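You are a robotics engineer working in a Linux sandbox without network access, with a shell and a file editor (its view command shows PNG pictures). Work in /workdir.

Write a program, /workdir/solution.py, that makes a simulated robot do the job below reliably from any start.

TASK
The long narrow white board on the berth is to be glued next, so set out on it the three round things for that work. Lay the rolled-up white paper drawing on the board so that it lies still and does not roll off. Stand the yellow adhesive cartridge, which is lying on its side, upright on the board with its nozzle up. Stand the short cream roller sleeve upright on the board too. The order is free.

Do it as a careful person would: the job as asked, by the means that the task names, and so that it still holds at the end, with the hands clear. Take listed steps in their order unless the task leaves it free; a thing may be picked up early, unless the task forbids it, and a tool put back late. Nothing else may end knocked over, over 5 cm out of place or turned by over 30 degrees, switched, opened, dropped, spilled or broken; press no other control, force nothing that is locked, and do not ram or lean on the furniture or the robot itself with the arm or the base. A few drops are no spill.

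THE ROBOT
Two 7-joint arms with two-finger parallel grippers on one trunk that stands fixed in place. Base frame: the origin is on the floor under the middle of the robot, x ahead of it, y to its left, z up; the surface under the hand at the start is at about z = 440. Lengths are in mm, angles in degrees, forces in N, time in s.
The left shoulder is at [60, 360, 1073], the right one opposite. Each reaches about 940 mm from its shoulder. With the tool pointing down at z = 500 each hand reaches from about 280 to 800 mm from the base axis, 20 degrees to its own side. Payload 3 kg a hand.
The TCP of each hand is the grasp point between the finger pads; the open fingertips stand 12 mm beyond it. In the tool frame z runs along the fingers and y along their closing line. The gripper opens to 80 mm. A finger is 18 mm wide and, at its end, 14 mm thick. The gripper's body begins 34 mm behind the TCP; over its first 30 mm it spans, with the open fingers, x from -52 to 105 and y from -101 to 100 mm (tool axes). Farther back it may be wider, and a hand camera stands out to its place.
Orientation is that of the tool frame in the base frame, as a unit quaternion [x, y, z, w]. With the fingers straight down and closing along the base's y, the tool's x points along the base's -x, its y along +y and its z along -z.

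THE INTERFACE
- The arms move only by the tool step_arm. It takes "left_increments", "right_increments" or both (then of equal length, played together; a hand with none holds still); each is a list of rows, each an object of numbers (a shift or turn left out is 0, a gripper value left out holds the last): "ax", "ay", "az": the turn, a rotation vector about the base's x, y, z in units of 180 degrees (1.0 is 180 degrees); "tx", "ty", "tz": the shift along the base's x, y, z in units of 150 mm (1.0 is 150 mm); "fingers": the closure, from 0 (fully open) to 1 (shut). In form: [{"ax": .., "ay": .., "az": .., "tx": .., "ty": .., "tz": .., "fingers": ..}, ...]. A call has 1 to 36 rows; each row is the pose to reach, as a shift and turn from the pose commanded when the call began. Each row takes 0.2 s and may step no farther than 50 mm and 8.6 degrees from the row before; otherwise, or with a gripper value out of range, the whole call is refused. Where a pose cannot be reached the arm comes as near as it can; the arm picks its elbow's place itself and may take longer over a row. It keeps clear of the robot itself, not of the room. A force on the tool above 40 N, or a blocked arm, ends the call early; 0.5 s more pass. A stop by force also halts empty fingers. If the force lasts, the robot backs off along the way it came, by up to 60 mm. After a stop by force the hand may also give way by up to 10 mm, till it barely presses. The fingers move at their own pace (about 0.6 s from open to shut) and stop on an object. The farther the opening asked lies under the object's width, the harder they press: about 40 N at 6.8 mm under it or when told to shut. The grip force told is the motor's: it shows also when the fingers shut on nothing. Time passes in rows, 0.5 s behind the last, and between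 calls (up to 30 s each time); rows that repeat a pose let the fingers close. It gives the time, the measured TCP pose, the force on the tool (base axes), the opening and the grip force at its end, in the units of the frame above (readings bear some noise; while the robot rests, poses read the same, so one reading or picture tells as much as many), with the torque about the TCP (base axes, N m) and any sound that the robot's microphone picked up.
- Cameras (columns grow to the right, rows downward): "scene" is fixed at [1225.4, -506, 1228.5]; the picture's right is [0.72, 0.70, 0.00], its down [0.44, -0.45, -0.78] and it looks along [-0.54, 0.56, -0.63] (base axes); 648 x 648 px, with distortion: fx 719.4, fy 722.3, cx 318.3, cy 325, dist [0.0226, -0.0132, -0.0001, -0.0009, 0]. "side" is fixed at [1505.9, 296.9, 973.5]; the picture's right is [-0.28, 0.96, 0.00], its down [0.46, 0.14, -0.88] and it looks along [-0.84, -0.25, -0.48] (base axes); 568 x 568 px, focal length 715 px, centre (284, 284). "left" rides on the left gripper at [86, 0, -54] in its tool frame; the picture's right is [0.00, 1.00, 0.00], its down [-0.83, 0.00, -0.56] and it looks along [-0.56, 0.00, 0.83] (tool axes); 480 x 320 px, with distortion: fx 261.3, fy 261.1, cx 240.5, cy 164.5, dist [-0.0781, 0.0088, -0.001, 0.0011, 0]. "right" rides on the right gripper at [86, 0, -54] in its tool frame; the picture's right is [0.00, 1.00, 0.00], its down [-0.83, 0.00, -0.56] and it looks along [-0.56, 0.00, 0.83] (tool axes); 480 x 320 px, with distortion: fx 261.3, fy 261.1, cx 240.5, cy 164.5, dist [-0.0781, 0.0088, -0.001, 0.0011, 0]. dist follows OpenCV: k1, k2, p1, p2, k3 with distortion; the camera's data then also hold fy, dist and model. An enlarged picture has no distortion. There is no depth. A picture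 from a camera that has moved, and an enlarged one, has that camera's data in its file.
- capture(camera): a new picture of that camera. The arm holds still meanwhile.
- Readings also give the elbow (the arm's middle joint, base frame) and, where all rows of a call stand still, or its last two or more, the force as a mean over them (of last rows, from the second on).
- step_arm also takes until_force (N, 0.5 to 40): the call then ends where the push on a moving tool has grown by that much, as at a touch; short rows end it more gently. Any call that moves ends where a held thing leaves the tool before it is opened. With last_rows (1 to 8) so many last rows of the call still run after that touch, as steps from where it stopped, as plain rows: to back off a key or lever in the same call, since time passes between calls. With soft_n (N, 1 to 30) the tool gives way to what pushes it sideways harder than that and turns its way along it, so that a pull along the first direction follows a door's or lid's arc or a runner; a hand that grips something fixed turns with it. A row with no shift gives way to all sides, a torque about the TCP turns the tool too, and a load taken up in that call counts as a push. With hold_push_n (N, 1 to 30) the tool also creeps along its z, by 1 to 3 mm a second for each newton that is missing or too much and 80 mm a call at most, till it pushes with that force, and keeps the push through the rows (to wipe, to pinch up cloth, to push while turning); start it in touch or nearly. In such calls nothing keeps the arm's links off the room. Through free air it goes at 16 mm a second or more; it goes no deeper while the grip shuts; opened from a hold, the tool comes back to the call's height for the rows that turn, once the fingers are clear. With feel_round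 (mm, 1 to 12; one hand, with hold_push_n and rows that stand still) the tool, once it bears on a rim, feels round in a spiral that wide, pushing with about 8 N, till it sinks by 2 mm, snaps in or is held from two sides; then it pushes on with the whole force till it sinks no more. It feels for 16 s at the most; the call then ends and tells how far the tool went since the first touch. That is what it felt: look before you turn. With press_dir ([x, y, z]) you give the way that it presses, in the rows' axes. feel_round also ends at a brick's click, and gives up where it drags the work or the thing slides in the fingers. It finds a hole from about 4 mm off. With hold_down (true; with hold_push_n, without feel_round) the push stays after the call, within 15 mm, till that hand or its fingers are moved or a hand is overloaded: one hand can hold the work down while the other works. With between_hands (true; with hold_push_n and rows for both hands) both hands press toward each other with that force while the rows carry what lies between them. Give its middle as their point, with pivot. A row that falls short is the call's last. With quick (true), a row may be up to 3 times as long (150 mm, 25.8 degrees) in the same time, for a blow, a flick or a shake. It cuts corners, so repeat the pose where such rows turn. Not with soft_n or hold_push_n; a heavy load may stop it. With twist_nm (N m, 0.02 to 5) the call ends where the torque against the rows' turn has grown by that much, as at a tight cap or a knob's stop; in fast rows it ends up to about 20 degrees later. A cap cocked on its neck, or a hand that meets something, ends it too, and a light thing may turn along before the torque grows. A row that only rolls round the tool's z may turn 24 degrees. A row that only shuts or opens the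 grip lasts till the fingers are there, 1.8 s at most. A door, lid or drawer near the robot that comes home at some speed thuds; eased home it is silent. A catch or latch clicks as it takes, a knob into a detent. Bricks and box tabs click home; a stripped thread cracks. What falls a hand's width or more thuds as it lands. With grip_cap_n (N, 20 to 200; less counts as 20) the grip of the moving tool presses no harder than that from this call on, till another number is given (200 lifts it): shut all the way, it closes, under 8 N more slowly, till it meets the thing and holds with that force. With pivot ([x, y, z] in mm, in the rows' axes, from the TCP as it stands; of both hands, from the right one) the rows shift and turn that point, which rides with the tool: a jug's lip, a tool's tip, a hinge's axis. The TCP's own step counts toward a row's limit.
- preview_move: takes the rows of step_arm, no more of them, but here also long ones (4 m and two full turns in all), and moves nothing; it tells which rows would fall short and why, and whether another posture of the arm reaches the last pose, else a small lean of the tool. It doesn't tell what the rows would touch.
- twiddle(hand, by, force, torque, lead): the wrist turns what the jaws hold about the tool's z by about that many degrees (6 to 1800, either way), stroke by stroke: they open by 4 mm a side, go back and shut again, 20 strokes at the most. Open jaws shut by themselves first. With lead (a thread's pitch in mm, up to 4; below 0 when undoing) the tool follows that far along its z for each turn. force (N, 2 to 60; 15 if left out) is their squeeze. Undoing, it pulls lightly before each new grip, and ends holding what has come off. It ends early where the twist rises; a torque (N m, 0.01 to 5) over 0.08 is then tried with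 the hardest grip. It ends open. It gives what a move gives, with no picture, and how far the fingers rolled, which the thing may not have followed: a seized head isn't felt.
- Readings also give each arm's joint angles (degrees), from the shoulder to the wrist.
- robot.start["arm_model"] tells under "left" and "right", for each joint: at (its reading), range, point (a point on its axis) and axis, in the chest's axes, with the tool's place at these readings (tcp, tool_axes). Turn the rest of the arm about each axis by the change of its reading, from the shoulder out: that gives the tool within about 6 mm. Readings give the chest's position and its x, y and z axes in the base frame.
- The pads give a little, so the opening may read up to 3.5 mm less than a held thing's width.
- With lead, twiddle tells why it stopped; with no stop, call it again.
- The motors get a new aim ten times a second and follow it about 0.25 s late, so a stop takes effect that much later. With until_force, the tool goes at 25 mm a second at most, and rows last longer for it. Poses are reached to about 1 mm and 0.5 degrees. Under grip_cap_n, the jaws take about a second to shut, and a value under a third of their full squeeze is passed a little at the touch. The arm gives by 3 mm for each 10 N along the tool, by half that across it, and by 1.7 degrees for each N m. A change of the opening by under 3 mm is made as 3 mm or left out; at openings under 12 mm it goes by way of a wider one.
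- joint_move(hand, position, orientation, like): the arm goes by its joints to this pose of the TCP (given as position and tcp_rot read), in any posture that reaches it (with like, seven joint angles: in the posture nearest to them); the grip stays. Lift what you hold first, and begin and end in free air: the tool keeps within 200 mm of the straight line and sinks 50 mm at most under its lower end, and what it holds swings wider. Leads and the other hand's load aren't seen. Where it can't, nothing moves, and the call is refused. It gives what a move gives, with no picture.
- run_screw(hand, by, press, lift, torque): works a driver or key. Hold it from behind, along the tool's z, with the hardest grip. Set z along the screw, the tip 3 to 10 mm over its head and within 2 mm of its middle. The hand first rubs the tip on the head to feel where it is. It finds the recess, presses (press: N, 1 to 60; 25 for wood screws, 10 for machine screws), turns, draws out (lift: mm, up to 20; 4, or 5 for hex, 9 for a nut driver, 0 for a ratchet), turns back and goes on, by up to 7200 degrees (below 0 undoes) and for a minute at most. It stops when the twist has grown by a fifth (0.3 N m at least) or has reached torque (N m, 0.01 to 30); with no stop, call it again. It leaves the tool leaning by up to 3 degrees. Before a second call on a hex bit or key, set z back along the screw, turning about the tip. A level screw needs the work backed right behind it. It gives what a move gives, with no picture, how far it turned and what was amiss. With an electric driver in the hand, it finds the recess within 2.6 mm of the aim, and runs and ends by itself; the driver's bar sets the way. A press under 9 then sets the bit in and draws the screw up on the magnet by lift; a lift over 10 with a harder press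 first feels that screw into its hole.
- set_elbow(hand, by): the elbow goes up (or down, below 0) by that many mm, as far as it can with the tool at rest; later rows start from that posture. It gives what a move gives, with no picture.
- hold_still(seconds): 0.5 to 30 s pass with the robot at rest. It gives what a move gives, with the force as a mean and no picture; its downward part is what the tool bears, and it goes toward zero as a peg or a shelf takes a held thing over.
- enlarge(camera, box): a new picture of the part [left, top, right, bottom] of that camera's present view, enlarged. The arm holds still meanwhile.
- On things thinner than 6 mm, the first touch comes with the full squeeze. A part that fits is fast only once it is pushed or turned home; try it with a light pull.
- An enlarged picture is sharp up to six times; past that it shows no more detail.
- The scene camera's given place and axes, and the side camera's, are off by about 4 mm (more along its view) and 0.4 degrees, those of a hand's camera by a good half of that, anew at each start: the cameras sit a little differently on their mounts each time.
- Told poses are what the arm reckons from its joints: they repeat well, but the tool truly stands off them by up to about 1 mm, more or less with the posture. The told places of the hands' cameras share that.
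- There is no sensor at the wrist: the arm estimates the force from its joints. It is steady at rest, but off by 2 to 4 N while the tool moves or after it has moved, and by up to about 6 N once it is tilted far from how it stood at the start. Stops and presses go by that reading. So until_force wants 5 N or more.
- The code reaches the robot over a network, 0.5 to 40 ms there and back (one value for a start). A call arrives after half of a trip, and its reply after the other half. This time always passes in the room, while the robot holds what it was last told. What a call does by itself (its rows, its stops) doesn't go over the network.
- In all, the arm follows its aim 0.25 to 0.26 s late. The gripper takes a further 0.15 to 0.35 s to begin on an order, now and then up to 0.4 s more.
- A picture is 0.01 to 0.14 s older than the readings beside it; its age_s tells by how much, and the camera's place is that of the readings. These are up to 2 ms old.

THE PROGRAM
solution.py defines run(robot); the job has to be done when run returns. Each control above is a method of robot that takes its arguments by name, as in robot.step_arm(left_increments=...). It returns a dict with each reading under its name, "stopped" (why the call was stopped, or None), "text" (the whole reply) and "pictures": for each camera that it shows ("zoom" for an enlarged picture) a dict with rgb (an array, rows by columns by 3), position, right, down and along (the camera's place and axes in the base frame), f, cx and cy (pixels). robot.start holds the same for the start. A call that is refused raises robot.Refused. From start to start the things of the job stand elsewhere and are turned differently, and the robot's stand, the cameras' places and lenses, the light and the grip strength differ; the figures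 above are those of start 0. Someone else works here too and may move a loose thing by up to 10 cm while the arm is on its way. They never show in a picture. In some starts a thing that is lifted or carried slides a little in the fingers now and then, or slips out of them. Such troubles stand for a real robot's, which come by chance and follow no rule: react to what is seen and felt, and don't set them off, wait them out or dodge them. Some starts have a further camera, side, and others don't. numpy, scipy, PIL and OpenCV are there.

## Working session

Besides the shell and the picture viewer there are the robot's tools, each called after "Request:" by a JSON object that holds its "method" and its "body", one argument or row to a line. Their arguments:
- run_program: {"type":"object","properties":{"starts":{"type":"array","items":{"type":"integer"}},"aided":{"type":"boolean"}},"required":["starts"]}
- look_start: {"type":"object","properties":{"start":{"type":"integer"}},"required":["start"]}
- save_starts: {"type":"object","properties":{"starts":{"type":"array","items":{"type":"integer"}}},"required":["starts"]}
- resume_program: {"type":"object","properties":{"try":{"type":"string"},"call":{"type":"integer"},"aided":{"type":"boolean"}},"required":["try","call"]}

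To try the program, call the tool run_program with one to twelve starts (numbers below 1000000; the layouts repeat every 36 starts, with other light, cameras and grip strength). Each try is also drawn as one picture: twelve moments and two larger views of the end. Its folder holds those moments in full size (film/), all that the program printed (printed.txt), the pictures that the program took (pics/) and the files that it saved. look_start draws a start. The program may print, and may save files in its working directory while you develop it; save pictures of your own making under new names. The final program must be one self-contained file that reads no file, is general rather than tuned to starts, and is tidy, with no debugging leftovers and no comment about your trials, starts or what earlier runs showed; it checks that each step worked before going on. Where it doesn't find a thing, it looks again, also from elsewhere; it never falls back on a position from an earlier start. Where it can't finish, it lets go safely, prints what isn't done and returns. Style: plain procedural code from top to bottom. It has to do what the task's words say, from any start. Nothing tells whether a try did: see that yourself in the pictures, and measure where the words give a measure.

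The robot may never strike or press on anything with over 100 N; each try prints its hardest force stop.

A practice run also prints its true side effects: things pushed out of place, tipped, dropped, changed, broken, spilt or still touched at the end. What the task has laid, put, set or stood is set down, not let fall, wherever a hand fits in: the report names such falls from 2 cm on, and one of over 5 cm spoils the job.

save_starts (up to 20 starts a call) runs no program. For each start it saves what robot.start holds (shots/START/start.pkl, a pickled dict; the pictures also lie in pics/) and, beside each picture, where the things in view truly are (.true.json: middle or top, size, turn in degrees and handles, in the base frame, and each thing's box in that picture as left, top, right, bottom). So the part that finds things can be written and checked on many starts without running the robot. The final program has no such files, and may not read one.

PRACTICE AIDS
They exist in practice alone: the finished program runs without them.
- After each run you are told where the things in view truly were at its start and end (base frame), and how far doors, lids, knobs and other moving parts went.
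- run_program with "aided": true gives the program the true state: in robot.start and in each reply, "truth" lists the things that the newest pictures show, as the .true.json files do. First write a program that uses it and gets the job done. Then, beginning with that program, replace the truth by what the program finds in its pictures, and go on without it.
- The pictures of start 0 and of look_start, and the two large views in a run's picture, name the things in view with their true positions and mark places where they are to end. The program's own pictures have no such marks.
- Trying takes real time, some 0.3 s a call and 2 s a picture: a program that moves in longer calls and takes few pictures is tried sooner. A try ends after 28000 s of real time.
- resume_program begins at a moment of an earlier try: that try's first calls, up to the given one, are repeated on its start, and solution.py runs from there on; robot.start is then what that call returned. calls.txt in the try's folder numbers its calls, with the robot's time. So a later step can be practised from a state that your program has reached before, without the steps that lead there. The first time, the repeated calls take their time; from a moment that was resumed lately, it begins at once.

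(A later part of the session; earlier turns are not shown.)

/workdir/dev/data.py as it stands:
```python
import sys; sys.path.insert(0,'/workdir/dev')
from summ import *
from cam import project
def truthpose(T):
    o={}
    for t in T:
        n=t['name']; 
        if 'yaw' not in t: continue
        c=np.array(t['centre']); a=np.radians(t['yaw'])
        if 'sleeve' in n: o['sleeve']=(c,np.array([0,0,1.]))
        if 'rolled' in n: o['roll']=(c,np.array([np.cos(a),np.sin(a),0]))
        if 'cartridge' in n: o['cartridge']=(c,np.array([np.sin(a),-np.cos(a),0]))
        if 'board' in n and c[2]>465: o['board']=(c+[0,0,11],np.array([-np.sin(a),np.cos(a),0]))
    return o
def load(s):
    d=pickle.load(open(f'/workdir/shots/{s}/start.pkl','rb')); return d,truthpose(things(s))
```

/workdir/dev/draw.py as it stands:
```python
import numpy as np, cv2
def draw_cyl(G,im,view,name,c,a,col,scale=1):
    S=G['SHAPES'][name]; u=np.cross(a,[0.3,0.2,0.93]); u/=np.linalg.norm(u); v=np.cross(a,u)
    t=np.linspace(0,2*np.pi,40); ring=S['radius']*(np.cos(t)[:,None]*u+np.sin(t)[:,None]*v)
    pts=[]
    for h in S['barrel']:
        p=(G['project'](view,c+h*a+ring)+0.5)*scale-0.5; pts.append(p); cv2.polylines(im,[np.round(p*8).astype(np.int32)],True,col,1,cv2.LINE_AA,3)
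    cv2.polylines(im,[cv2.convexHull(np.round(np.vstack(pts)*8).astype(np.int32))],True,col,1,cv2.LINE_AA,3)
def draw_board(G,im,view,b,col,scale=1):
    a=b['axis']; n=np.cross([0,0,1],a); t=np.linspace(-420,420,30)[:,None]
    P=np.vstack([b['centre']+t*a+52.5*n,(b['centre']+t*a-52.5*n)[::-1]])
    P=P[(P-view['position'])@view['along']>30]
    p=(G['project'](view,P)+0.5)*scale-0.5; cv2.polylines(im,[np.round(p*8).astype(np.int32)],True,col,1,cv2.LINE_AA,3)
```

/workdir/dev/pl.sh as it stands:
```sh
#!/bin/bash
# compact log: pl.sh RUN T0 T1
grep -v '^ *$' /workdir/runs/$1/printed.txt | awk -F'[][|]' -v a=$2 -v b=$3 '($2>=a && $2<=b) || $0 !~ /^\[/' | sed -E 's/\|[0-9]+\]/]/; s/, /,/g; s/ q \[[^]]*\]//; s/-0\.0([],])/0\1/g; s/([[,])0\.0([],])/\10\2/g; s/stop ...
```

```bash
cd /workdir && dev/pl.sh 022_start123 0 140 170 | grep -v route | head -90
```

```text
[3] send l 12 [380,300,830] z [-0.1,0,-1.0] e0 w 80.0 g 0 F [0,0,0] 
[5] send r 8 [420,-120,820] z [-0.3,0,-0.9] e1 w 80.0 g 0 F [0,-1,-2] 
[5] BOARD board_ [709,86,484] ax[1.0,0.07,0] m0.70
[5] loc roll v0 _ [570,-247,456] ax[-0.99,0.15,0] m0.56 
[5] loc slee v0 ^ [744,-186,490] ax[0,0.0,1.0] m0.91 
[5] loc cart v0 _ [538,-80,465] ax[-0.95,0.31,0.01] m0.85 
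[5] stock True board_ [709,86,484] ax[1.0,0.07,0] m0.70
[5] cord [[488,-579,443],[676,-137,443],[642,80,626]] {}
[18] send l 6 [369,330,1000] z [-0.2,0,-1.0] e1 w 80.0 g 0 F [0,0,0] 
[20] send r 6 [349,25,760] z [-0.3,0,-1.0] e1 w 80.0 g 0 F [0,-1,0] 
[24] send r 9 [551,-147,760] z [0,0,-1.0] e1 w 80.0 g 0 F [0,1,-1] 
[24] BOARD board_ [700,86,484] ax[1.0,0.07,0] m0.75
[24] loc roll v2 _ [570,-247,456] ax[-0.98,0.18,0] m0.61 
[24] loc slee v2 ^ [745,-187,490] ax[0,0.0,1.0] m0.92 
[24] loc cart v2 _ [538,-80,464] ax[-0.95,0.31,0.01] m0.86 
[24] stock True board_ [700,86,484] ax[1.0,0.07,0] m0.75
[24] BOARD board_ [700,86,484] ax[1.0,0.07,0] m0.76
[24] loc roll v2 _ [568,-246,459] ax[-0.98,0.19,0.03] m0.63 
[24] loc slee v2 ^ [744,-186,490] ax[0,0.0,1.0] m0.95 
[24] loc cart v2 _ [538,-80,464] ax[-0.95,0.31,-0.01] m0.89 
[24] stock True board_ [700,86,484] ax[1.0,0.07,0] m0.76
[24] cord [[488,-583,443],[677,-142,443],[640,78,622]] {'scene': [-7,-3,1],'side': [-1,0,2]}
[24] grasps roll [('r',0.19,[-40,0,2],[0,0,-1.0],[-1.0,0.2,0]),('r',0.78,[59,0,12],[0.1,0,-1.0],[1.0,-0.2,0.1])]
[49] send r 7 [533,-239,592] z [0,0,-1.0] e1 w 53.8 g 0 F [1,0,-1] 
[49] loc roll v10 _ [572,-244,457] ax[-0.99,0.14,0.01] m0.73 
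[51] send r 7 [533,-239,520] z [0,0,-1.0] e0 w 53.8 g 0 F [0,0,-1] 
[51] loc roll v11 _ [573,-243,463] ax[-0.99,0.15,0.06] m0.53 
[55] send r 13 [533,-238,468] z [-0.1,0,-1.0] e1 w 53.8 g 0 F [0,0,-1] 
[57] send r 3 [533,-238,468] z [-0.1,0,-1.0] e0 w 30.4 g 17 F [0,0,-1] 
[62] send r 21 [615,-174,574] z [-0.2,0.6,-0.8] e0 w 30.4 g 17 F [1,0,-1] 
[67] send r 21 [715,-45,648] z [0.1,0.6,-0.8] e1 w 30.8 g 18 F [-1,-4,-3] 
[68] shed True [647,-255,459] [0.36,0.93,0]
[68] placings [(0.24,-110,[0,0,-1.0],[-1.0,-0.1,0]),(4.64,-250,[0,0,-1.0],[1.0,0.1,0])]
[75] send r 22 [481,70,541] z [0,0.0,-1.0] e1 w 30.8 g 17 F [1,-1,0] 
[78] send r 12 [551,75,520] z [0,0.0,-1.0] e1 w 30.4 g 18 F [1,0,-1] 
[80] send r 13 [551,76,512] z [0,0.0,-1.0] e24 w 30.4 g 17 F [2,0,0] STOP6: force
[82] send r 10 [551,75,507] z [0,0.0,-1.0] e19 w 30.4 g 16 F [1,0,1] STOP5: force
[83] send r 8 [551,76,506] z [0,0.0,-1.0] e18 w 30.4 g 17 F [1,0,0] STOP4: force
[84] send r 3 [551,76,506] z [0,0.0,-1.0] e0 w 37.4 g 0 F [1,0,-1] 
[86] send r 3 [551,76,506] z [0,0.0,-1.0] e0 w 54.2 g 0 F [1,0,-1] 
[88] send r 6 [550,75,575] z [0,0.0,-1.0] e2 w 54.2 g 0 F [1,-1,-1] 
[90] loc roll v14 _ [576,64,507] ax[-1.0,0.05,0.06] m0.57 
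[90] loc slee v14 ^ [743,-186,490] ax[0,0.0,1.0] m0.90 
[90] loc cart v14 _ [538,-79,464] ax[-0.95,0.32,-0.01] m0.74 
[90] grasps sleeve [('r',0.29,[5,0,32],[0.2,0,-1.0],[-1.0,-0.2,-0.2]),('r',0.32,[5,0,32],[0.2,-0.1,-1.0],[-0.9,0.3,-0.2])]
[101] send r 11 [720,-191,650] z [0.2,0,-1.0] e1 w 58.5 g 0 F [1,0,-1] 
[101] loc slee v18 ^ [743,-186,490] ax[0,0.0,1.0] m0.89 
[103] send r 6 [733,-186,582] z [0.2,0,-1.0] e1 w 58.5 g 0 F [0,0,0] 
[103] loc slee v19 ^ [743,-186,490] ax[0,0.0,1.0] m0.85 
[107] send r 13 [742,-187,522] z [0.2,0,-1.0] e1 w 58.5 g 0 F [2,-1,0] 
[109] send r 3 [742,-187,522] z [0.2,0,-1.0] e0 w 23.8 g 15 F [0,0,4] 
[110] send r 6 [742,-186,561] z [0.2,0,-1.0] e1 w 21.4 g 17 F [1,-1,-1] 
[110] placings [(0.25,-280,[0.2,0,-1.0],[-1.0,-0.2,-0.2]),(0.28,-280,[0.1,0.1,-1.0],[-0.8,-0.6,-0.2])]
[117] send r 21 [421,66,606] z [0.2,0,-1.0] e0 w 21.4 g 17 F [1,-2,0] 
[119] send r 3 [420,66,590] z [0.2,0,-1.0] e0 w 21.4 g 17 F [0,0,0] 
[122] send r 16 [421,67,566] z [0.2,0,-1.0] e14 w 21.4 g 17 F [1,0,-1] STOP12: force
[124] send r 3 [420,66,566] z [0.2,0,-1.0] e1 w 40.6 g 0 F [1,-1,0] 
[125] send r 3 [420,66,566] z [0.2,0,-1.0] e0 w 57.7 g 0 F [1,-1,0] 
[127] send r 6 [409,64,634] z [0.2,0,-1.0] e0 w 57.7 g 0 F [2,0,-1] 
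[129] loc roll v22 _ [580,65,511] ax[-0.99,0.03,-0.11] m0.57 
[129] loc slee v22 ^ [422,65,534] ax[0,0.0,1.0] m0.87 
[129] loc cart v22 _ [538,-80,465] ax[-0.95,0.31,0.01] m0.89 
[129] grasps cartridge [('r',0.89,[3,0,2],[0,0.2,-1.0],[-1.0,0.3,0]),('r',1.59,[5,0,2],[0,0.2,-1.0],[1.0,-0.3,0])]
[136] send r 8 [535,-103,595] z [0.1,0.2,-1.0] e1 w 68.6 g 0 F [1,1,0] 
[136] loc cart v26 _ [539,-79,464] ax[-0.95,0.32,0] m0.82 
[138] send r 6 [538,-90,524] z [0.1,0.2,-1.0] e1 w 68.6 g 0 F [1,0,0] 
[138] loc cart v27 _ [539,-78,464] ax[-0.95,0.32,0] m0.81 
All three are set out.
```

View /workdir/runs/022_start123/film.png

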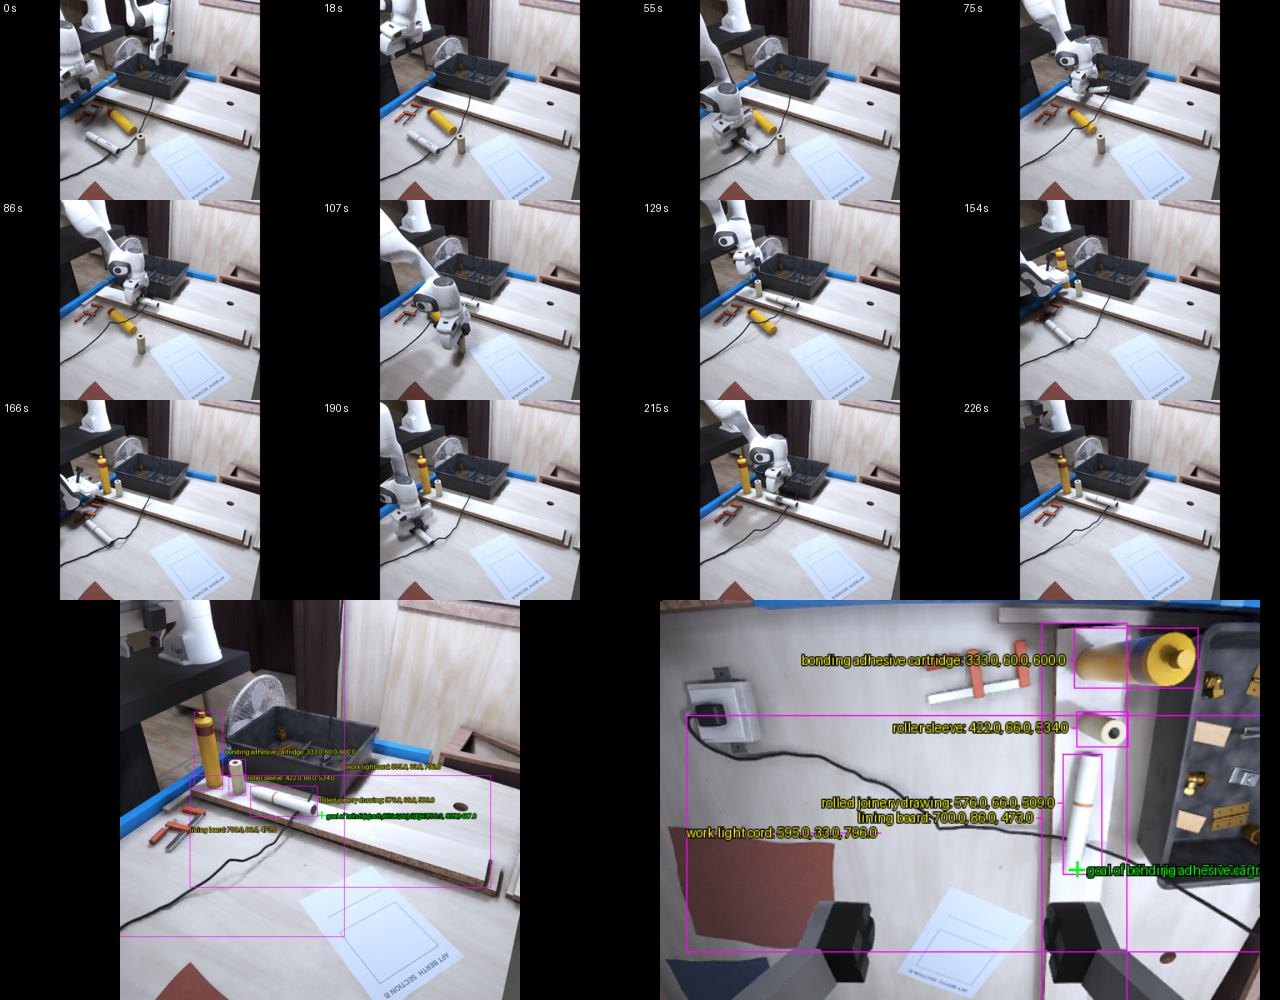

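```bash
cd /workdir && ls runs/022_start123/film runs/022_start123/pics | head -80; dev/pl.sh 022_start123 140 240 150 | grep -v route | grep -v "loc slee"; cat runs/022_start123/calls.txt | sed -n 15,40p | cut -c1-150
```

```text
runs/022_start123/film:
00_0s.png
01_18s.png
02_55s.png
03_75s.png
04_86s.png
05_107s.png
06_129s.png
07_154s.png
08_166s.png
09_190s.png
10_215s.png
11_226s.png

runs/022_start123/pics:
000_left.json
000_left.png
000_right.json
000_right.png
000_scene.json
000_scene.png
000_side.json
000_side.png
004_right.json
004_right.png
005_left.json
005_left.png
006_scene.json
006_scene.png
007_side.json
007_side.png
011_right.json
011_right.png
014_right.json
014_right.png
015_scene.json
015_scene.png
016_side.json
016_side.png
019_right.json
019_right.png
021_right.json
021_right.png
032_scene.json
032_scene.png
033_side.json
033_side.png
044_right.json
044_right.png
045_left.json
045_left.png
046_scene.json
046_scene.png
047_side.json
047_side.png
050_right.json
050_right.png
052_right.json
052_right.png
059_scene.json
059_scene.png
060_side.json
060_side.png
068_right.json
068_right.png
069_left.json
069_left.png
070_scene.json
070_scene.png
071_side.json
071_side.png
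074_right.json
074_right.png
076_right.json
076_right.png
081_right.json
081_right.png
085_right.json
085_right.png
086_scene.json
[142] send r 12 [542,-80,466] z [0.1,0.2,-1.0] e0 w 68.6 g 0 F [0,0,-1] 
[144] send r 3 [542,-80,466] z [0.1,0.2,-1.0] e0 w 47.6 g 30 F [0,0,-1] 
[145] send r 6 [542,-80,505] z [0.1,0.2,-1.0] e1 w 47.6 g 31 F [1,-1,-5] 
[145] hold [28] m0.76 [3.2,0,1.1] ang 90.8
[145] placings [(0.47,-370,[0.2,1.0,0],[0,0.0,1.0]),(4.18,-360,[-0.3,0.9,0],[0,0,1.0])]
[151] send r 14 [488,-13,704] z [-0.5,0.5,-0.7] e2 w 47.6 g 31 F [2,-1,-6] 
[154] send r 14 [330,58,636] z [0.2,1.0,0] e1 w 47.6 g 31 F [2,0,-5] 
[154] hold [29] m0.68 [2.8,0,1.2] ang 90.9
[157] send r 4 [331,58,611] z [0.2,1.0,0] e0 w 47.6 g 31 F [3,-1,-5] 
[159] send r 12 [331,59,596] z [0.2,1.0,0] e13 w 47.6 g 31 F [2,0,-5] STOP9: force
[159] hold [32] m0.69 [2.4,0,1.5] ang 90.9
[161] send r 3 [331,59,596] z [0.2,1.0,0] e0 w 51.5 g 0 F [2,0,-1] 
[163] send r 3 [331,59,596] z [0.2,1.0,0] e0 w 68.6 g 0 F [2,0,-1] 
[164] send r 6 [319,-10,596] z [0.2,1.0,0] e0 w 68.6 g 0 F [2,1,-1] 
[166] loc roll v33 None LOST
[166] loc cart v33 ^ [333,56,600] ax[0,0.0,1.0] m0.75 
[166] loc roll v37 None LOST
[176] send r 16 [644,44,760] z [-0.4,0.2,-0.9] e0 w 68.6 g 0 F [0,-1,-1] 
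[176] loc roll v37 None LOST
[180] send r 9 [420,-121,760] z [0.3,0,-1.0] e1 w 68.6 g 0 F [1,0,0] 
[180] loc roll v37 _ [503,-199,457] ax[-0.97,0.25,0.01] m0.64 
[180] grasps roll [('r',1.18,[-20,0,2],[0,0,-1.0],[-1.0,0.3,0]),('r',1.76,[-20,0,2],[0,0,-1.0],[1.0,-0.3,0])]
[185] send r 7 [485,-194,588] z [0,0,-1.0] e1 w 53.4 g 0 F [2,1,0] 
[185] loc roll v43 _ [504,-198,457] ax[-0.97,0.24,0.01] m0.68 
[187] send r 6 [485,-192,519] z [0,0,-1.0] e1 w 53.4 g 0 F [1,0,0] 
[187] loc roll v44 _ [500,-198,457] ax[-0.97,0.23,-0.01] m0.68 
[190] send r 13 [480,-193,459] z [0,0,-1.0] e1 w 53.4 g 0 F [0,-1,-1] 
[192] send r 3 [480,-193,459] z [0,0,-1.0] e0 w 30.4 g 18 F [1,-1,0] 
[194] send r 6 [480,-193,499] z [0,0,-1.0] e1 w 30.4 g 18 F [2,1,-1] 
[194] placings [(1.1,-110,[0,0,-1.0],[-1.0,-0.1,0]),(4.46,-120,[0,0,-1.0],[1.0,0.1,0])]
[199] send r 14 [564,-228,576] z [0,0,-1.0] e0 w 30.4 g 18 F [1,0,0] 
[202] send r 14 [570,77,543] z [0,0,-1.0] e1 w 30.4 g 18 F [0,0,0] 
[204] send r 3 [570,77,520] z [0,0,-1.0] e1 w 30.4 g 19 F [2,0,0] 
[207] send r 13 [571,77,506] z [0,0.0,-1.0] e18 w 30.4 g 18 F [1,-1,1] STOP8: force
[208] send r 8 [570,77,506] z [0,0.0,-1.0] e18 w 30.4 g 18 F [1,-1,1] STOP3: force
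[209] send r 3 [570,77,506] z [0,0,-1.0] e0 w 37.4 g 0 F [1,-1,0] 
[211] send r 3 [570,77,506] z [0,0,-1.0] e0 w 54.2 g 0 F [1,-1,0] 
[212] send r 6 [570,76,574] z [0,0,-1.0] e1 w 54.2 g 0 F [0,-1,-1] 
[214] loc roll v47 _ [577,67,511] ax[-0.99,0.07,-0.1] m0.59 
[214] loc cart v47 ^ [335,57,600] ax[0,0.0,1.0] m0.77 
[224] send r 15 [420,-140,949] z [-0.2,0,-1.0] e1 w 54.2 g 0 F [0,-1,-1] 
[226] loc roll v51 _ [575,67,511] ax[-0.99,0.07,-0.11] m0.62 
[226] loc cart v51 ^ [334,60,600] ax[0,0.0,1.0] m0.75 
All three are set out.
15 49.1 s capture
16 51.4 s step_arm
17 51.4 s capture
18 54.7 s step_arm
19 57.0 s step_arm
20 61.9 s step_arm
21 66.6 s step_arm
22 68.1 s hold_still
23 74.6 s step_arm
24 74.6 s capture
25 74.7 s capture
26 78.3 s step_arm
27 80.1 s step_arm
28 81.6 s step_arm
29 82.8 s step_arm
30 84.3 s step_arm
31 85.8 s step_arm
32 87.6 s step_arm
33 89.6 s hold_still
34 89.6 s capture
35 89.6 s capture
36 89.7 s capture
37 89.9 s capture
38 101.2 s step_arm
39 101.3 s capture
40 103.2 s step_arm
```

```bash
cd /workdir && python3 -c "
from PIL import Image
d='runs/022_start123/pics/'
fs=['019_right.png','021_right.png','044_right.png']
import glob
rs=sorted(glob.glob(d+'*right.png'))
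print([r.split('/')[-1] for r in rs])
ims=[Image.open(d+f).resize((720,480)) for f in fs]
ims.append(Image.open(rs[-2]).resize((720,480)))
W=Image.new('RGB',(1440,960))
for i,im in enumerate(ims): W.paste(im,((i%2)*720,(i//2)*480))
W.save('out/a.png')
"
```

```text
['000_right.png', '004_right.png', '011_right.png', '014_right.png', '019_right.png', '021_right.png', '044_right.png', '050_right.png', '052_right.png', '068_right.png', '074_right.png', '076_right.png', '081_right.png', '085_right.png', '090_right.png', '096_right.png', '100_right.png', '105_right.png', '108_right.png', '110_right.png', '112_right.png', '130_right.png', '137_right.png']
```

View /workdir/out/a.png

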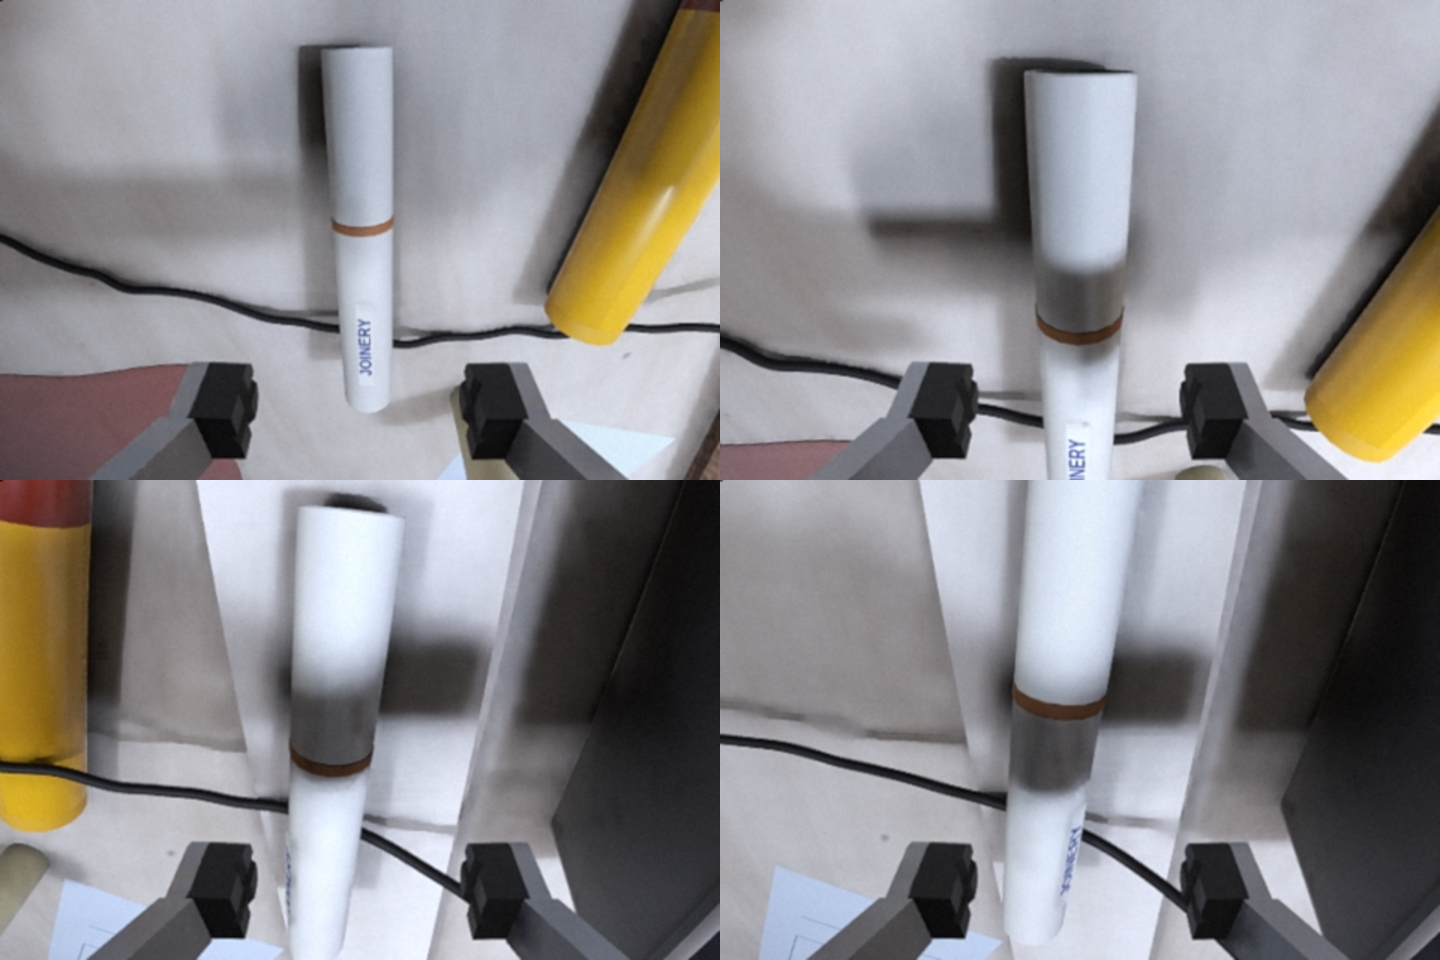

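```bash
cd /workdir && dev/pl.sh 022_start108 24 400 150 | grep -v route | grep -v "loc slee" | cut -c1-140
```

```text
[26] send r 7 [518,-134,760] z [0,0.0,-1.0] e1 w 80.0 g 0 F [0,0,0] 
[26] BOARD board_ [647,183,484] ax[1.0,0.06,0] m0.63
[26] loc roll v2 _ [509,-198,459] ax[-0.81,0.58,0.02] m0.65 
[26] loc cart v2 _ [486,19,464] ax[-0.95,0.32,0] m0.84 
[26] stock True board_ [647,183,484] ax[1.0,0.06,0] m0.63
[26] BOARD board_ [649,184,484] ax[1.0,0.07,0] m0.64
[26] loc roll v2 _ [509,-198,459] ax[-0.81,0.58,0.03] m0.65 
[26] loc cart v2 _ [486,18,464] ax[-0.95,0.32,0] m0.85 
[26] stock True board_ [649,184,484] ax[1.0,0.07,0] m0.64
[26] cord [[430,-489,443],[636,-55,443],[592,177,607]] {'scene': [1,-3,3],'side': [1,2,-2]}
[26] grasps roll [('r',0.42,[-40,0,2],[0,0,-1.0],[-0.8,0.6,0]),('l',0.73,[-79,0,16],[0.1,-0.1,-1.0],[-0.8,0.6,-0.1])]
[58] send r 6 [479,-176,592] z [0,0,-1.0] e1 w 53.9 g 0 F [1,-1,0] 
[58] loc roll v10 _ [508,-196,456] ax[-0.81,0.59,0] m0.49 
[60] send r 7 [476,-173,518] z [0,0,-1.0] e1 w 53.9 g 0 F [1,0,0] 
[60] loc roll v11 _ [509,-199,459] ax[-0.79,0.61,0.03] m0.52 
[63] send r 12 [477,-175,462] z [0,0,-1.0] e0 w 53.9 g 0 F [1,1,0] 
[66] send r 3 [477,-175,462] z [0,0,-1.0] e0 w 30.4 g 17 F [1,1,0] 
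[70] send r 19 [552,-161,573] z [-0.1,0.6,-0.8] e1 w 30.4 g 17 F [1,-4,-3] 
[75] send r 19 [651,-35,652] z [0.2,0.6,-0.8] e1 w 31.0 g 18 F [1,-6,-5] 
[76] shed True [559,-239,458] [0.46,0.89,0]
[76] placings [(1.05,-130,[0,0,-1.0],[-1.0,-0.1,0]),(4.65,-250,[0,0,-1.0],[1.0,0.1,0])]
[82] send r 14 [439,162,597] z [-0.1,0.4,-0.9] e1 w 30.7 g 17 F [1,-3,-2] 
[85] send r 13 [410,168,542] z [0,0,-1.0] e1 w 30.7 g 18 F [1,0,0] 
[89] send r 12 [479,172,520] z [0,0,-1.0] e0 w 30.7 g 18 F [0,0,-1] 
[90] send r 13 [480,172,512] z [0,0.0,-1.0] e24 w 30.7 g 17 F [1,-1,-1] STOP6: force
[92] send r 10 [480,172,507] z [0,0.0,-1.0] e19 w 30.7 g 17 F [0,-1,0] STOP5: force
[93] send r 8 [479,172,503] z [0,0.0,-1.0] e15 w 30.7 g 17 F [1,-1,0] STOP5: force
[95] send r 3 [478,172,503] z [0,0,-1.0] e1 w 36.6 g 0 F [1,0,-1] 
[96] send r 3 [478,172,503] z [0,0,-1.0] e0 w 53.6 g 0 F [1,0,-1] 
[98] send r 6 [478,172,573] z [0,0,-1.0] e0 w 53.6 g 0 F [1,-1,-1] 
[100] loc roll v14 _ [503,68,457] ax[-0.96,0.29,0.01] m0.65 
[100] loc cart v14 _ [493,31,464] ax[-0.95,0.31,0] m0.64 
[100] grasps roll []
[109] send r 16 [420,-140,949] z [-0.2,0,-1.0] e1 w 53.6 g 0 F [0,0,-1] 
[116] send l 19 [489,22,608] z [0.1,0.3,-0.9] e1 w 53.9 g 0 F [1,-1,-1] 
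[116] loc roll v18 _ [505,70,456] ax[-0.95,0.31,0] m0.79 
[118] send l 7 [497,47,540] z [0.1,0.3,-0.9] e1 w 53.9 g 0 F [0,-2,-1] 
[118] loc roll v19 _ [505,69,456] ax[-0.96,0.3,0] m0.81 
[121] send l 10 [504,64,495] z [0.1,0.3,-0.9] e1 w 53.9 g 0 F [0,-2,0] 
[123] send l 11 [503,64,484] z [0.1,0.3,-0.9] e16 w 53.9 g 0 F [1,-2,0] STOP7: force
[124] send l 2 [504,65,484] z [0.1,0.3,-0.9] e2 w 54.2 g 0 F [-1,-2,4] 
[126] send l 10 [497,40,479] z [0.1,0.3,-0.9] e1 w 53.9 g 0 F [0,1,5] 
[127] send l 2 [496,40,491] z [0.1,0.3,-0.9] e2 w 53.9 g 0 F [1,-2,0] 
[129] send l 6 [504,65,494] z [0.1,0.3,-0.9] e1 w 53.9 g 0 F [0,-2,-1] 
[130] send l 11 [503,66,486] z [0.1,0.3,-0.9] e18 w 53.9 g 0 F [0,-2,0] STOP5: force
[131] send l 2 [504,66,486] z [0.1,0.3,-0.9] e2 w 54.2 g 0 F [0,0,4] 
[134] send l 10 [496,38,483] z [0.1,0.3,-0.9] e3 w 54.2 g 1 F [-2,-1,8] 
[134] send l 2 [496,40,492] z [0.1,0.3,-0.9] e5 w 53.9 g 0 F [0,-2,-1] 
[136] send l 6 [503,65,495] z [0.1,0.3,-0.9] e1 w 53.9 g 0 F [0,-2,1] 
[139] send l 11 [504,65,469] z [0.1,0.3,-0.9] e1 w 53.9 g 0 F [2,0,4] 
[144] send l 24 [483,-2,469] z [0.1,0.3,-0.9] e1 w 53.9 g 0 F [2,0,-1] 
[146] send l 8 [484,-2,528] z [0.1,0.3,-0.9] e1 w 53.9 g 0 F [0,-1,0] 
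[148] send l 4 [476,-26,594] z [0.1,0.3,-0.9] e1 w 53.9 g 0 F [0,-1,0] 
[148] nudged
[150] loc roll v20 _ [478,-21,460] ax[-0.96,0.28,-0.04] m0.77 
[150] loc cart v20 _ [463,-59,464] ax[-0.96,0.29,0] m0.75 
[150] grasps roll []
[163] send l 20 [370,330,1000] z [-0.2,0,-1.0] e1 w 53.9 g 0 F [2,0,0] 
[168] send r 13 [492,25,611] z [-0.1,-0.3,-0.9] e0 w 53.6 g 0 F [-1,1,0] 
[168] loc roll v24 _ [481,-21,461] ax[-0.96,0.27,-0.04] m0.65 
[170] send r 6 [487,3,546] z [-0.1,-0.3,-0.9] e1 w 53.6 g 0 F [0,1,1] 
[170] loc roll v25 _ [481,-23,456] ax[-0.96,0.29,0] m0.64 
[173] send r 12 [482,-20,494] z [-0.1,-0.3,-0.9] e1 w 53.6 g 0 F [0,1,1] 
[174] send r 11 [483,-19,486] z [-0.1,-0.3,-0.9] e17 w 53.6 g 0 F [-1,2,0] STOP6: force
[175] send r 2 [483,-20,485] z [-0.1,-0.3,-0.9] e2 w 53.6 g 0 F [0,1,4] 
[178] send r 10 [491,6,481] z [-0.1,-0.3,-0.9] e1 w 53.6 g 0 F [1,1,5] 
[179] send r 2 [490,5,492] z [-0.1,-0.3,-0.9] e4 w 53.6 g 0 F [0,2,-2] 
[180] send r 6 [484,-19,495] z [-0.1,-0.3,-0.9] e1 w 53.6 g 0 F [1,1,0] 
[182] send r 11 [483,-19,487] z [-0.1,-0.3,-0.9] e19 w 53.6 g 0 F [-1,0,1] STOP6: force
[183] send r 2 [483,-19,487] z [-0.1,-0.3,-0.9] e2 w 53.6 g 0 F [-2,1,4] 
[186] send r 10 [492,8,484] z [-0.1,-0.3,-0.9] e2 w 53.6 g 0 F [-1,1,8] 
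[186] send r 2 [490,5,493] z [-0.1,-0.3,-0.9] e5 w 53.6 g 0 F [-1,0,-1] 
[188] send r 6 [483,-19,495] z [-0.1,-0.3,-0.9] e1 w 53.6 g 0 F [0,0,0] 
[191] send r 11 [483,-20,468] z [-0.1,-0.3,-0.9] e1 w 53.6 g 0 F [1,1,1] 
[196] send r 24 [502,47,468] z [-0.1,-0.3,-0.9] e0 w 53.6 g 0 F [0,0,0] 
[198] send r 8 [502,47,528] z [-0.1,-0.3,-0.9] e1 w 53.6 g 0 F [0,0,-1] 
[200] send r 4 [511,68,593] z [-0.1,-0.3,-0.9] e1 w 53.6 g 0 F [0,0,0] 
[200] nudged
[202] loc roll v26 _ [505,68,458] ax[-0.96,0.28,-0.02] m0.55 
[202] loc cart v26 _ [466,-60,464] ax[-0.96,0.28,0] m0.59 
[202] grasps roll [('l',2.01,[0,0,2],[0,0,-1.0],[-1.0,0.3,0]),('l',2.22,[-20,0,2],[0,0,-1.0],[1.0,-0.3,0])]
[213] send r 14 [420,-140,950] z [-0.2,0,-1.0] e1 w 53.6 g 0 F [0,0,-2] 
[218] send l 16 [502,69,591] z [0,0,-1.0] e1 w 53.9 g 0 F [1,0,0] 
[218] loc roll v30 _ [505,69,456] ax[-0.96,0.29,0] m0.77 
[220] send l 7 [506,69,518] z [0,0,-1.0] e1 w 53.9 g 0 F [1,-1,1] 
[220] loc roll v31 _ [501,70,457] ax[-0.96,0.3,-0.01] m0.76 
[224] send l 13 [500,70,458] z [0,0,-1.0] e1 w 53.9 g 0 F [1,0,0] 
[226] send l 3 [500,71,458] z [0,0,-1.0] e0 w 30.4 g 16 F [0,0,-1] 
[230] send l 14 [541,90,547] z [-0.5,0.4,-0.8] e1 w 30.4 g 17 F [3,0,1] 
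[233] send l 13 [545,182,644] z [-0.4,0.5,-0.8] e1 w 30.4 g 17 F [3,-2,0] 
[234] shed True [601,39,457] [-0.12,0.99,0]
[234] placings [(0.9,-140,[0,0,-1.0],[-1.0,-0.1,0]),(2.25,-120,[0,0,-1.0],[1.0,0.1,0])]
[239] send l 18 [439,169,543] z [0,0.0,-1.0] e1 w 30.4 g 17 F [-1,-1,1] 
[243] send l 12 [509,173,520] z [0,0,-1.0] e1 w 30.4 g 17 F [0,1,0] 
[245] send l 13 [509,174,502] z [0,0,-1.0] e14 w 30.4 g 17 F [0,0,1] STOP9: force
[247] send l 3 [509,174,502] z [0,0,-1.0] e0 w 37.2 g 0 F [0,0,1] 
[248] send l 3 [509,174,502] z [0,0,-1.0] e0 w 54.2 g 0 F [0,0,1] 
[250] send l 6 [509,174,572] z [0,0,-1.0] e1 w 54.2 g 0 F [1,0,0] 
[252] loc roll v34 _ [516,173,500] ax[-1.0,-0.04,0] m0.61 
[252] loc cart v34 _ [463,-63,464] ax[-0.96,0.29,0] m0.71 
[252] grasps sleeve [('r',0.34,[0,0,32],[0,0,-1.0],[-1.0,0,0.0]),('r',0.37,[0,0,32],[0,0,-1.0],[-0.9,-0.5,0])]
[266] send l 15 [370,330,1000] z [-0.2,0,-1.0] e0 w 54.2 g 0 F [2,-1,1] 
[270] send r 13 [687,-146,652] z [0,0,-1.0] e1 w 57.7 g 0 F [0,-1,-1] 
[272] send r 6 [691,-146,582] z [0,0,-1.0] e0 w 57.7 g 0 F [0,0,0] 
[276] send r 13 [689,-146,522] z [0,0.0,-1.0] e0 w 57.7 g 0 F [0,-1,0] 
[279] send r 3 [689,-146,522] z [0,0.0,-1.0] e0 w 21.7 g 18 F [0,-1,0] 
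[281] send r 6 [689,-146,562] z [0,0.0,-1.0] e0 w 21.7 g 17 F [1,0,-1] 
[281] placings [(0.33,-290,[0,0,-1.0],[-1.0,0,0.0]),(0.37,-290,[0,0,-1.0],[-0.9,-0.5,0])]
[287] send r 22 [360,164,606] z [0,0,-1.0] e1 w 21.7 g 17 F [1,0,-1] 
[289] send r 3 [359,164,590] z [0,0.0,-1.0] e1 w 21.7 g 17 F [1,-1,-1] 
[292] send r 16 [360,163,566] z [0,0,-1.0] e14 w 21.7 g 17 F [1,-1,0] STOP12: force
[293] send r 3 [360,163,566] z [0,0,-1.0] e0 w 40.6 g 0 F [2,0,0] 
[295] send r 3 [360,163,566] z [0,0,-1.0] e0 w 57.7 g 0 F [2,0,0] 
[297] send r 6 [360,163,636] z [0,0,-1.0] e1 w 57.7 g 0 F [1,0,-2] 
[299] BOARD board_ [648,189,484] ax[1.0,0.06,0] m0.65
[299] loc roll v42 _ [513,172,500] ax[-1.0,-0.06,0] m0.59 
[299] loc cart v42 _ [461,-59,464] ax[-0.95,0.3,0] m0.75 
[299] grasps cartridge [('l',2.29,[3,0,2],[0,0,-1.0],[-1.0,0.3,0]),('r',2.86,[3,0,2],[0,0,-1.0],[-1.0,0.3,0])]
[309] send r 14 [420,-140,950] z [-0.2,0,-1.0] e1 w 57.7 g 0 F [0,-1,-2] 
[315] send l 18 [464,-60,596] z [0,0,-1.0] e1 w 69.4 g 0 F [0,1,0] 
[315] loc cart v46 _ [464,-59,464] ax[-0.96,0.29,0] m0.87 
[317] send l 6 [467,-61,526] z [0,0,-1.0] e1 w 69.4 g 0 F [0,0,0] 
[317] loc cart v47 _ [464,-59,464] ax[-0.96,0.29,0] m0.82 
[320] send l 13 [468,-60,466] z [0,0,-1.0] e1 w 69.4 g 0 F [0,0,0] 
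[322] send l 3 [467,-60,466] z [0,0,-1.0] e0 w 46.2 g 29 F [1,1,-1] 
[323] send l 6 [467,-60,505] z [0,0,-1.0] e1 w 46.2 g 29 F [1,-1,-5] 
[323] hold [48] m0.73 [0.7,0,3.4] ang 89.3
[323] placings [(3.56,-370,[-0.2,1.0,0],[0,0,1.0]),(6.94,-360,[-0.6,0.8,0],[0,0,1.0])]
[328] send l 13 [294,28,626] z [-0.2,0.5,-0.9] e0 w 46.2 g 29 F [2,-1,-4] 
[331] send l 13 [279,164,639] z [-0.2,1.0,0] e1 w 46.2 g 29 F [5,-2,-3] 
[331] hold [49] m0.65 [-6.5,0,2.6] ang 79.9
[333] send l 5 [278,165,620] z [-0.2,1.0,0.2] e1 w 46.2 g 29 F [6,-3,-3] 
[335] send l 12 [280,164,606] z [-0.2,1.0,0.2] e14 w 46.2 g 28 F [6,-2,-3] STOP8: force
[335] hold [52] m0.61 [-6.2,0,3.1] ang 80.5
[337] send l 3 [280,164,606] z [-0.2,1.0,0.2] e0 w 52.4 g 0 F [4,-2,1] 
[338] send l 3 [280,164,606] z [-0.2,1.0,0.2] e0 w 69.4 g 0 F [4,-2,1] 
[340] send l 6 [291,96,593] z [-0.2,1.0,0.2] e1 w 69.4 g 0 F [5,-2,2] 
[342] loc roll v53 _ [512,170,501] ax[-1.0,-0.07,0.01] m0.61 
[342] loc cart v53 ^ [277,187,600] ax[0,0.0,1.0] m0.71 
[352] send l 24 [370,330,1000] z [-0.2,0,-1.0] e0 w 69.4 g 0 F [2,0,-1] 
[354] loc roll v57 _ [511,171,500] ax[-1.0,-0.07,0] m0.59 
[354] loc cart v57 ^ [274,188,600] ax[0,0.0,1.0] m0.70 
All three are set out.
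```

View /workdir/runs/022_start108/film.png

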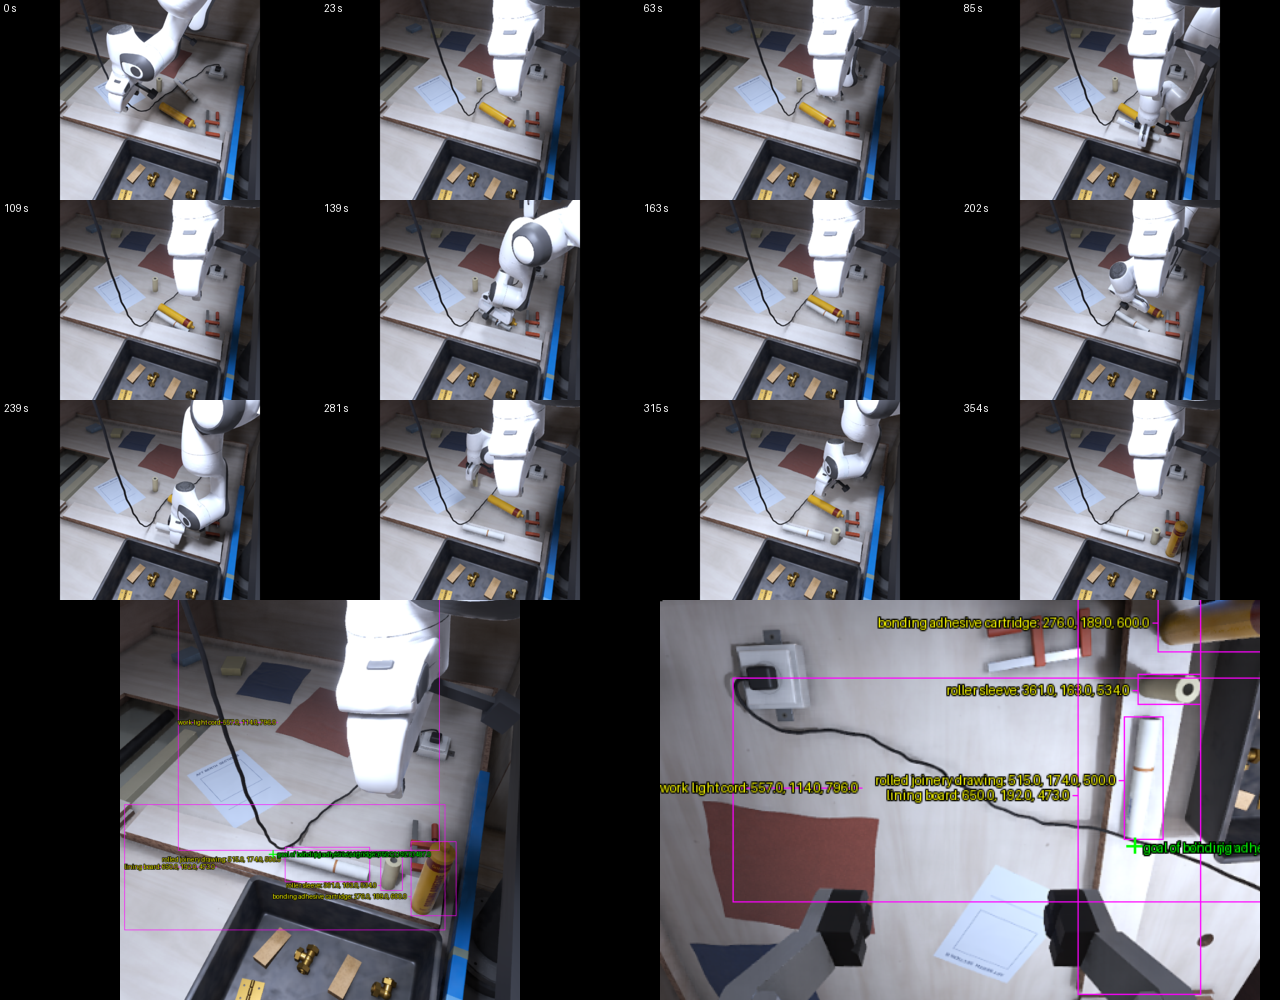

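```bash
cd /workdir && python3 dev/lg.py 022_start108:48,49,52,53 && cat dev/lg.py | head -60
```

```text
import sys,pickle,glob,json,time,re; sys.path.insert(0,'/workdir/dev')
import os; os.chdir('/workdir')
exec(''.join(open(f).read() for f in sorted(glob.glob('/workdir/src/*.py'))))
import draw
from data import load,S as SHOTS
def getrun(r):
    p=sorted(glob.glob(f'/workdir/runs/{r}*' if '_' in str(r) else f'/workdir/runs/*_start{r}'))[-1]
    if '_' in str(r) and os.path.isdir(f'/workdir/runs/{r}'): p=f'/workdir/runs/{r}'
    L=pickle.load(open(p+'/log.pkl','rb')); L['path']=p; L['s']=int(re.findall(r'start(\d+)',p)[0])
    L['arms']={h:read_arm(L['start'],h) for h in HANDS}; return L
def getview(L,i):
    v=L['views'][i]; pic=dict(v['picture']); pic['rgb']=cv2.imdecode(pic['rgb'],1)
    w=make_view(dict(reading=v['reading'],arms=L['arms'],held=v['held'],**{'camera shifts':v.get('shifts',{})}),v['camera'],pic); w['id']=i; return w
def getjob(L,e,i=None):
    i=e['views'][0] if i is None else i
    b=e['board']; b=b and dict(b,axis=b['axis']*np.sign(b['axis']@b['centre']))
    return dict(reading=L['views'][i]['reading'],arms=L['arms'],board=b,things=dict(e['things']),held=e['held'],prospects={})
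def truth(L): return load(L['s']%36)[1]
def overlay(L,i,e,job=None):
    v=getview(L,i); im=v['rgb'].copy(); G=globals()
    if e.get('board'): draw.draw_board(G,im,v,e['board'],(0,200,255))
    for p in e['things'].values(): draw.draw_cyl(G,im,v,p['name'],p['centre'],p['axis'],(255,0,0))
    if e.get('held') and e.get('hand'):
        p,F=pose_of(dict(reading=L['views'][i]['reading']),e['hand']); h=e['held']; draw.draw_cyl(G,im,v,h['name'],p+F@h['centre'],F@h['axis'],(0,255,0))
    if e.get('cord') is not None and len(e['cord']):
        for p in project(v,e['cord'][::4]): cv2.circle(im,(int(p[0]),int(p[1])),1,(255,0,255),-1)
    cv2.putText(im,f"{L['s']}:{i} {e['kind']}",(5,20),0,0.6,(255,0,0),2)
    return im
def sheet(ims,name='out/a.png',cols=3,w=480,h=320):
    out=[]
    for im in ims:
        k=min(w/im.shape[1],h/im.shape[0]); r=cv2.resize(im,None,fx=k,fy=k,interpolation=cv2.INTER_AREA); c=np.zeros((h,w,3),np.uint8); c[:r.shape[0],:r.shape[1]]=r[:h,:w]; out.append(c)
    while len(out)%cols: out.append(out[0]*0)
    cv2.imwrite(name,np.vstack([np.hstack(out[i:i+cols]) for i in range(0,len(out),cols)])[...,::-1])
if __name__=='__main__':
    ims=[]
    for arg in sys.argv[1:]:
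        r,ids=arg.split(':'); L=getrun(r)
        for i in map(int,ids.split(',')):
            es=[e for e in L['events'] if i in e['views']]
            ims.append(overlay(L,i,es[-1] if es else dict(kind='',things={})))
    sheet(ims)
```

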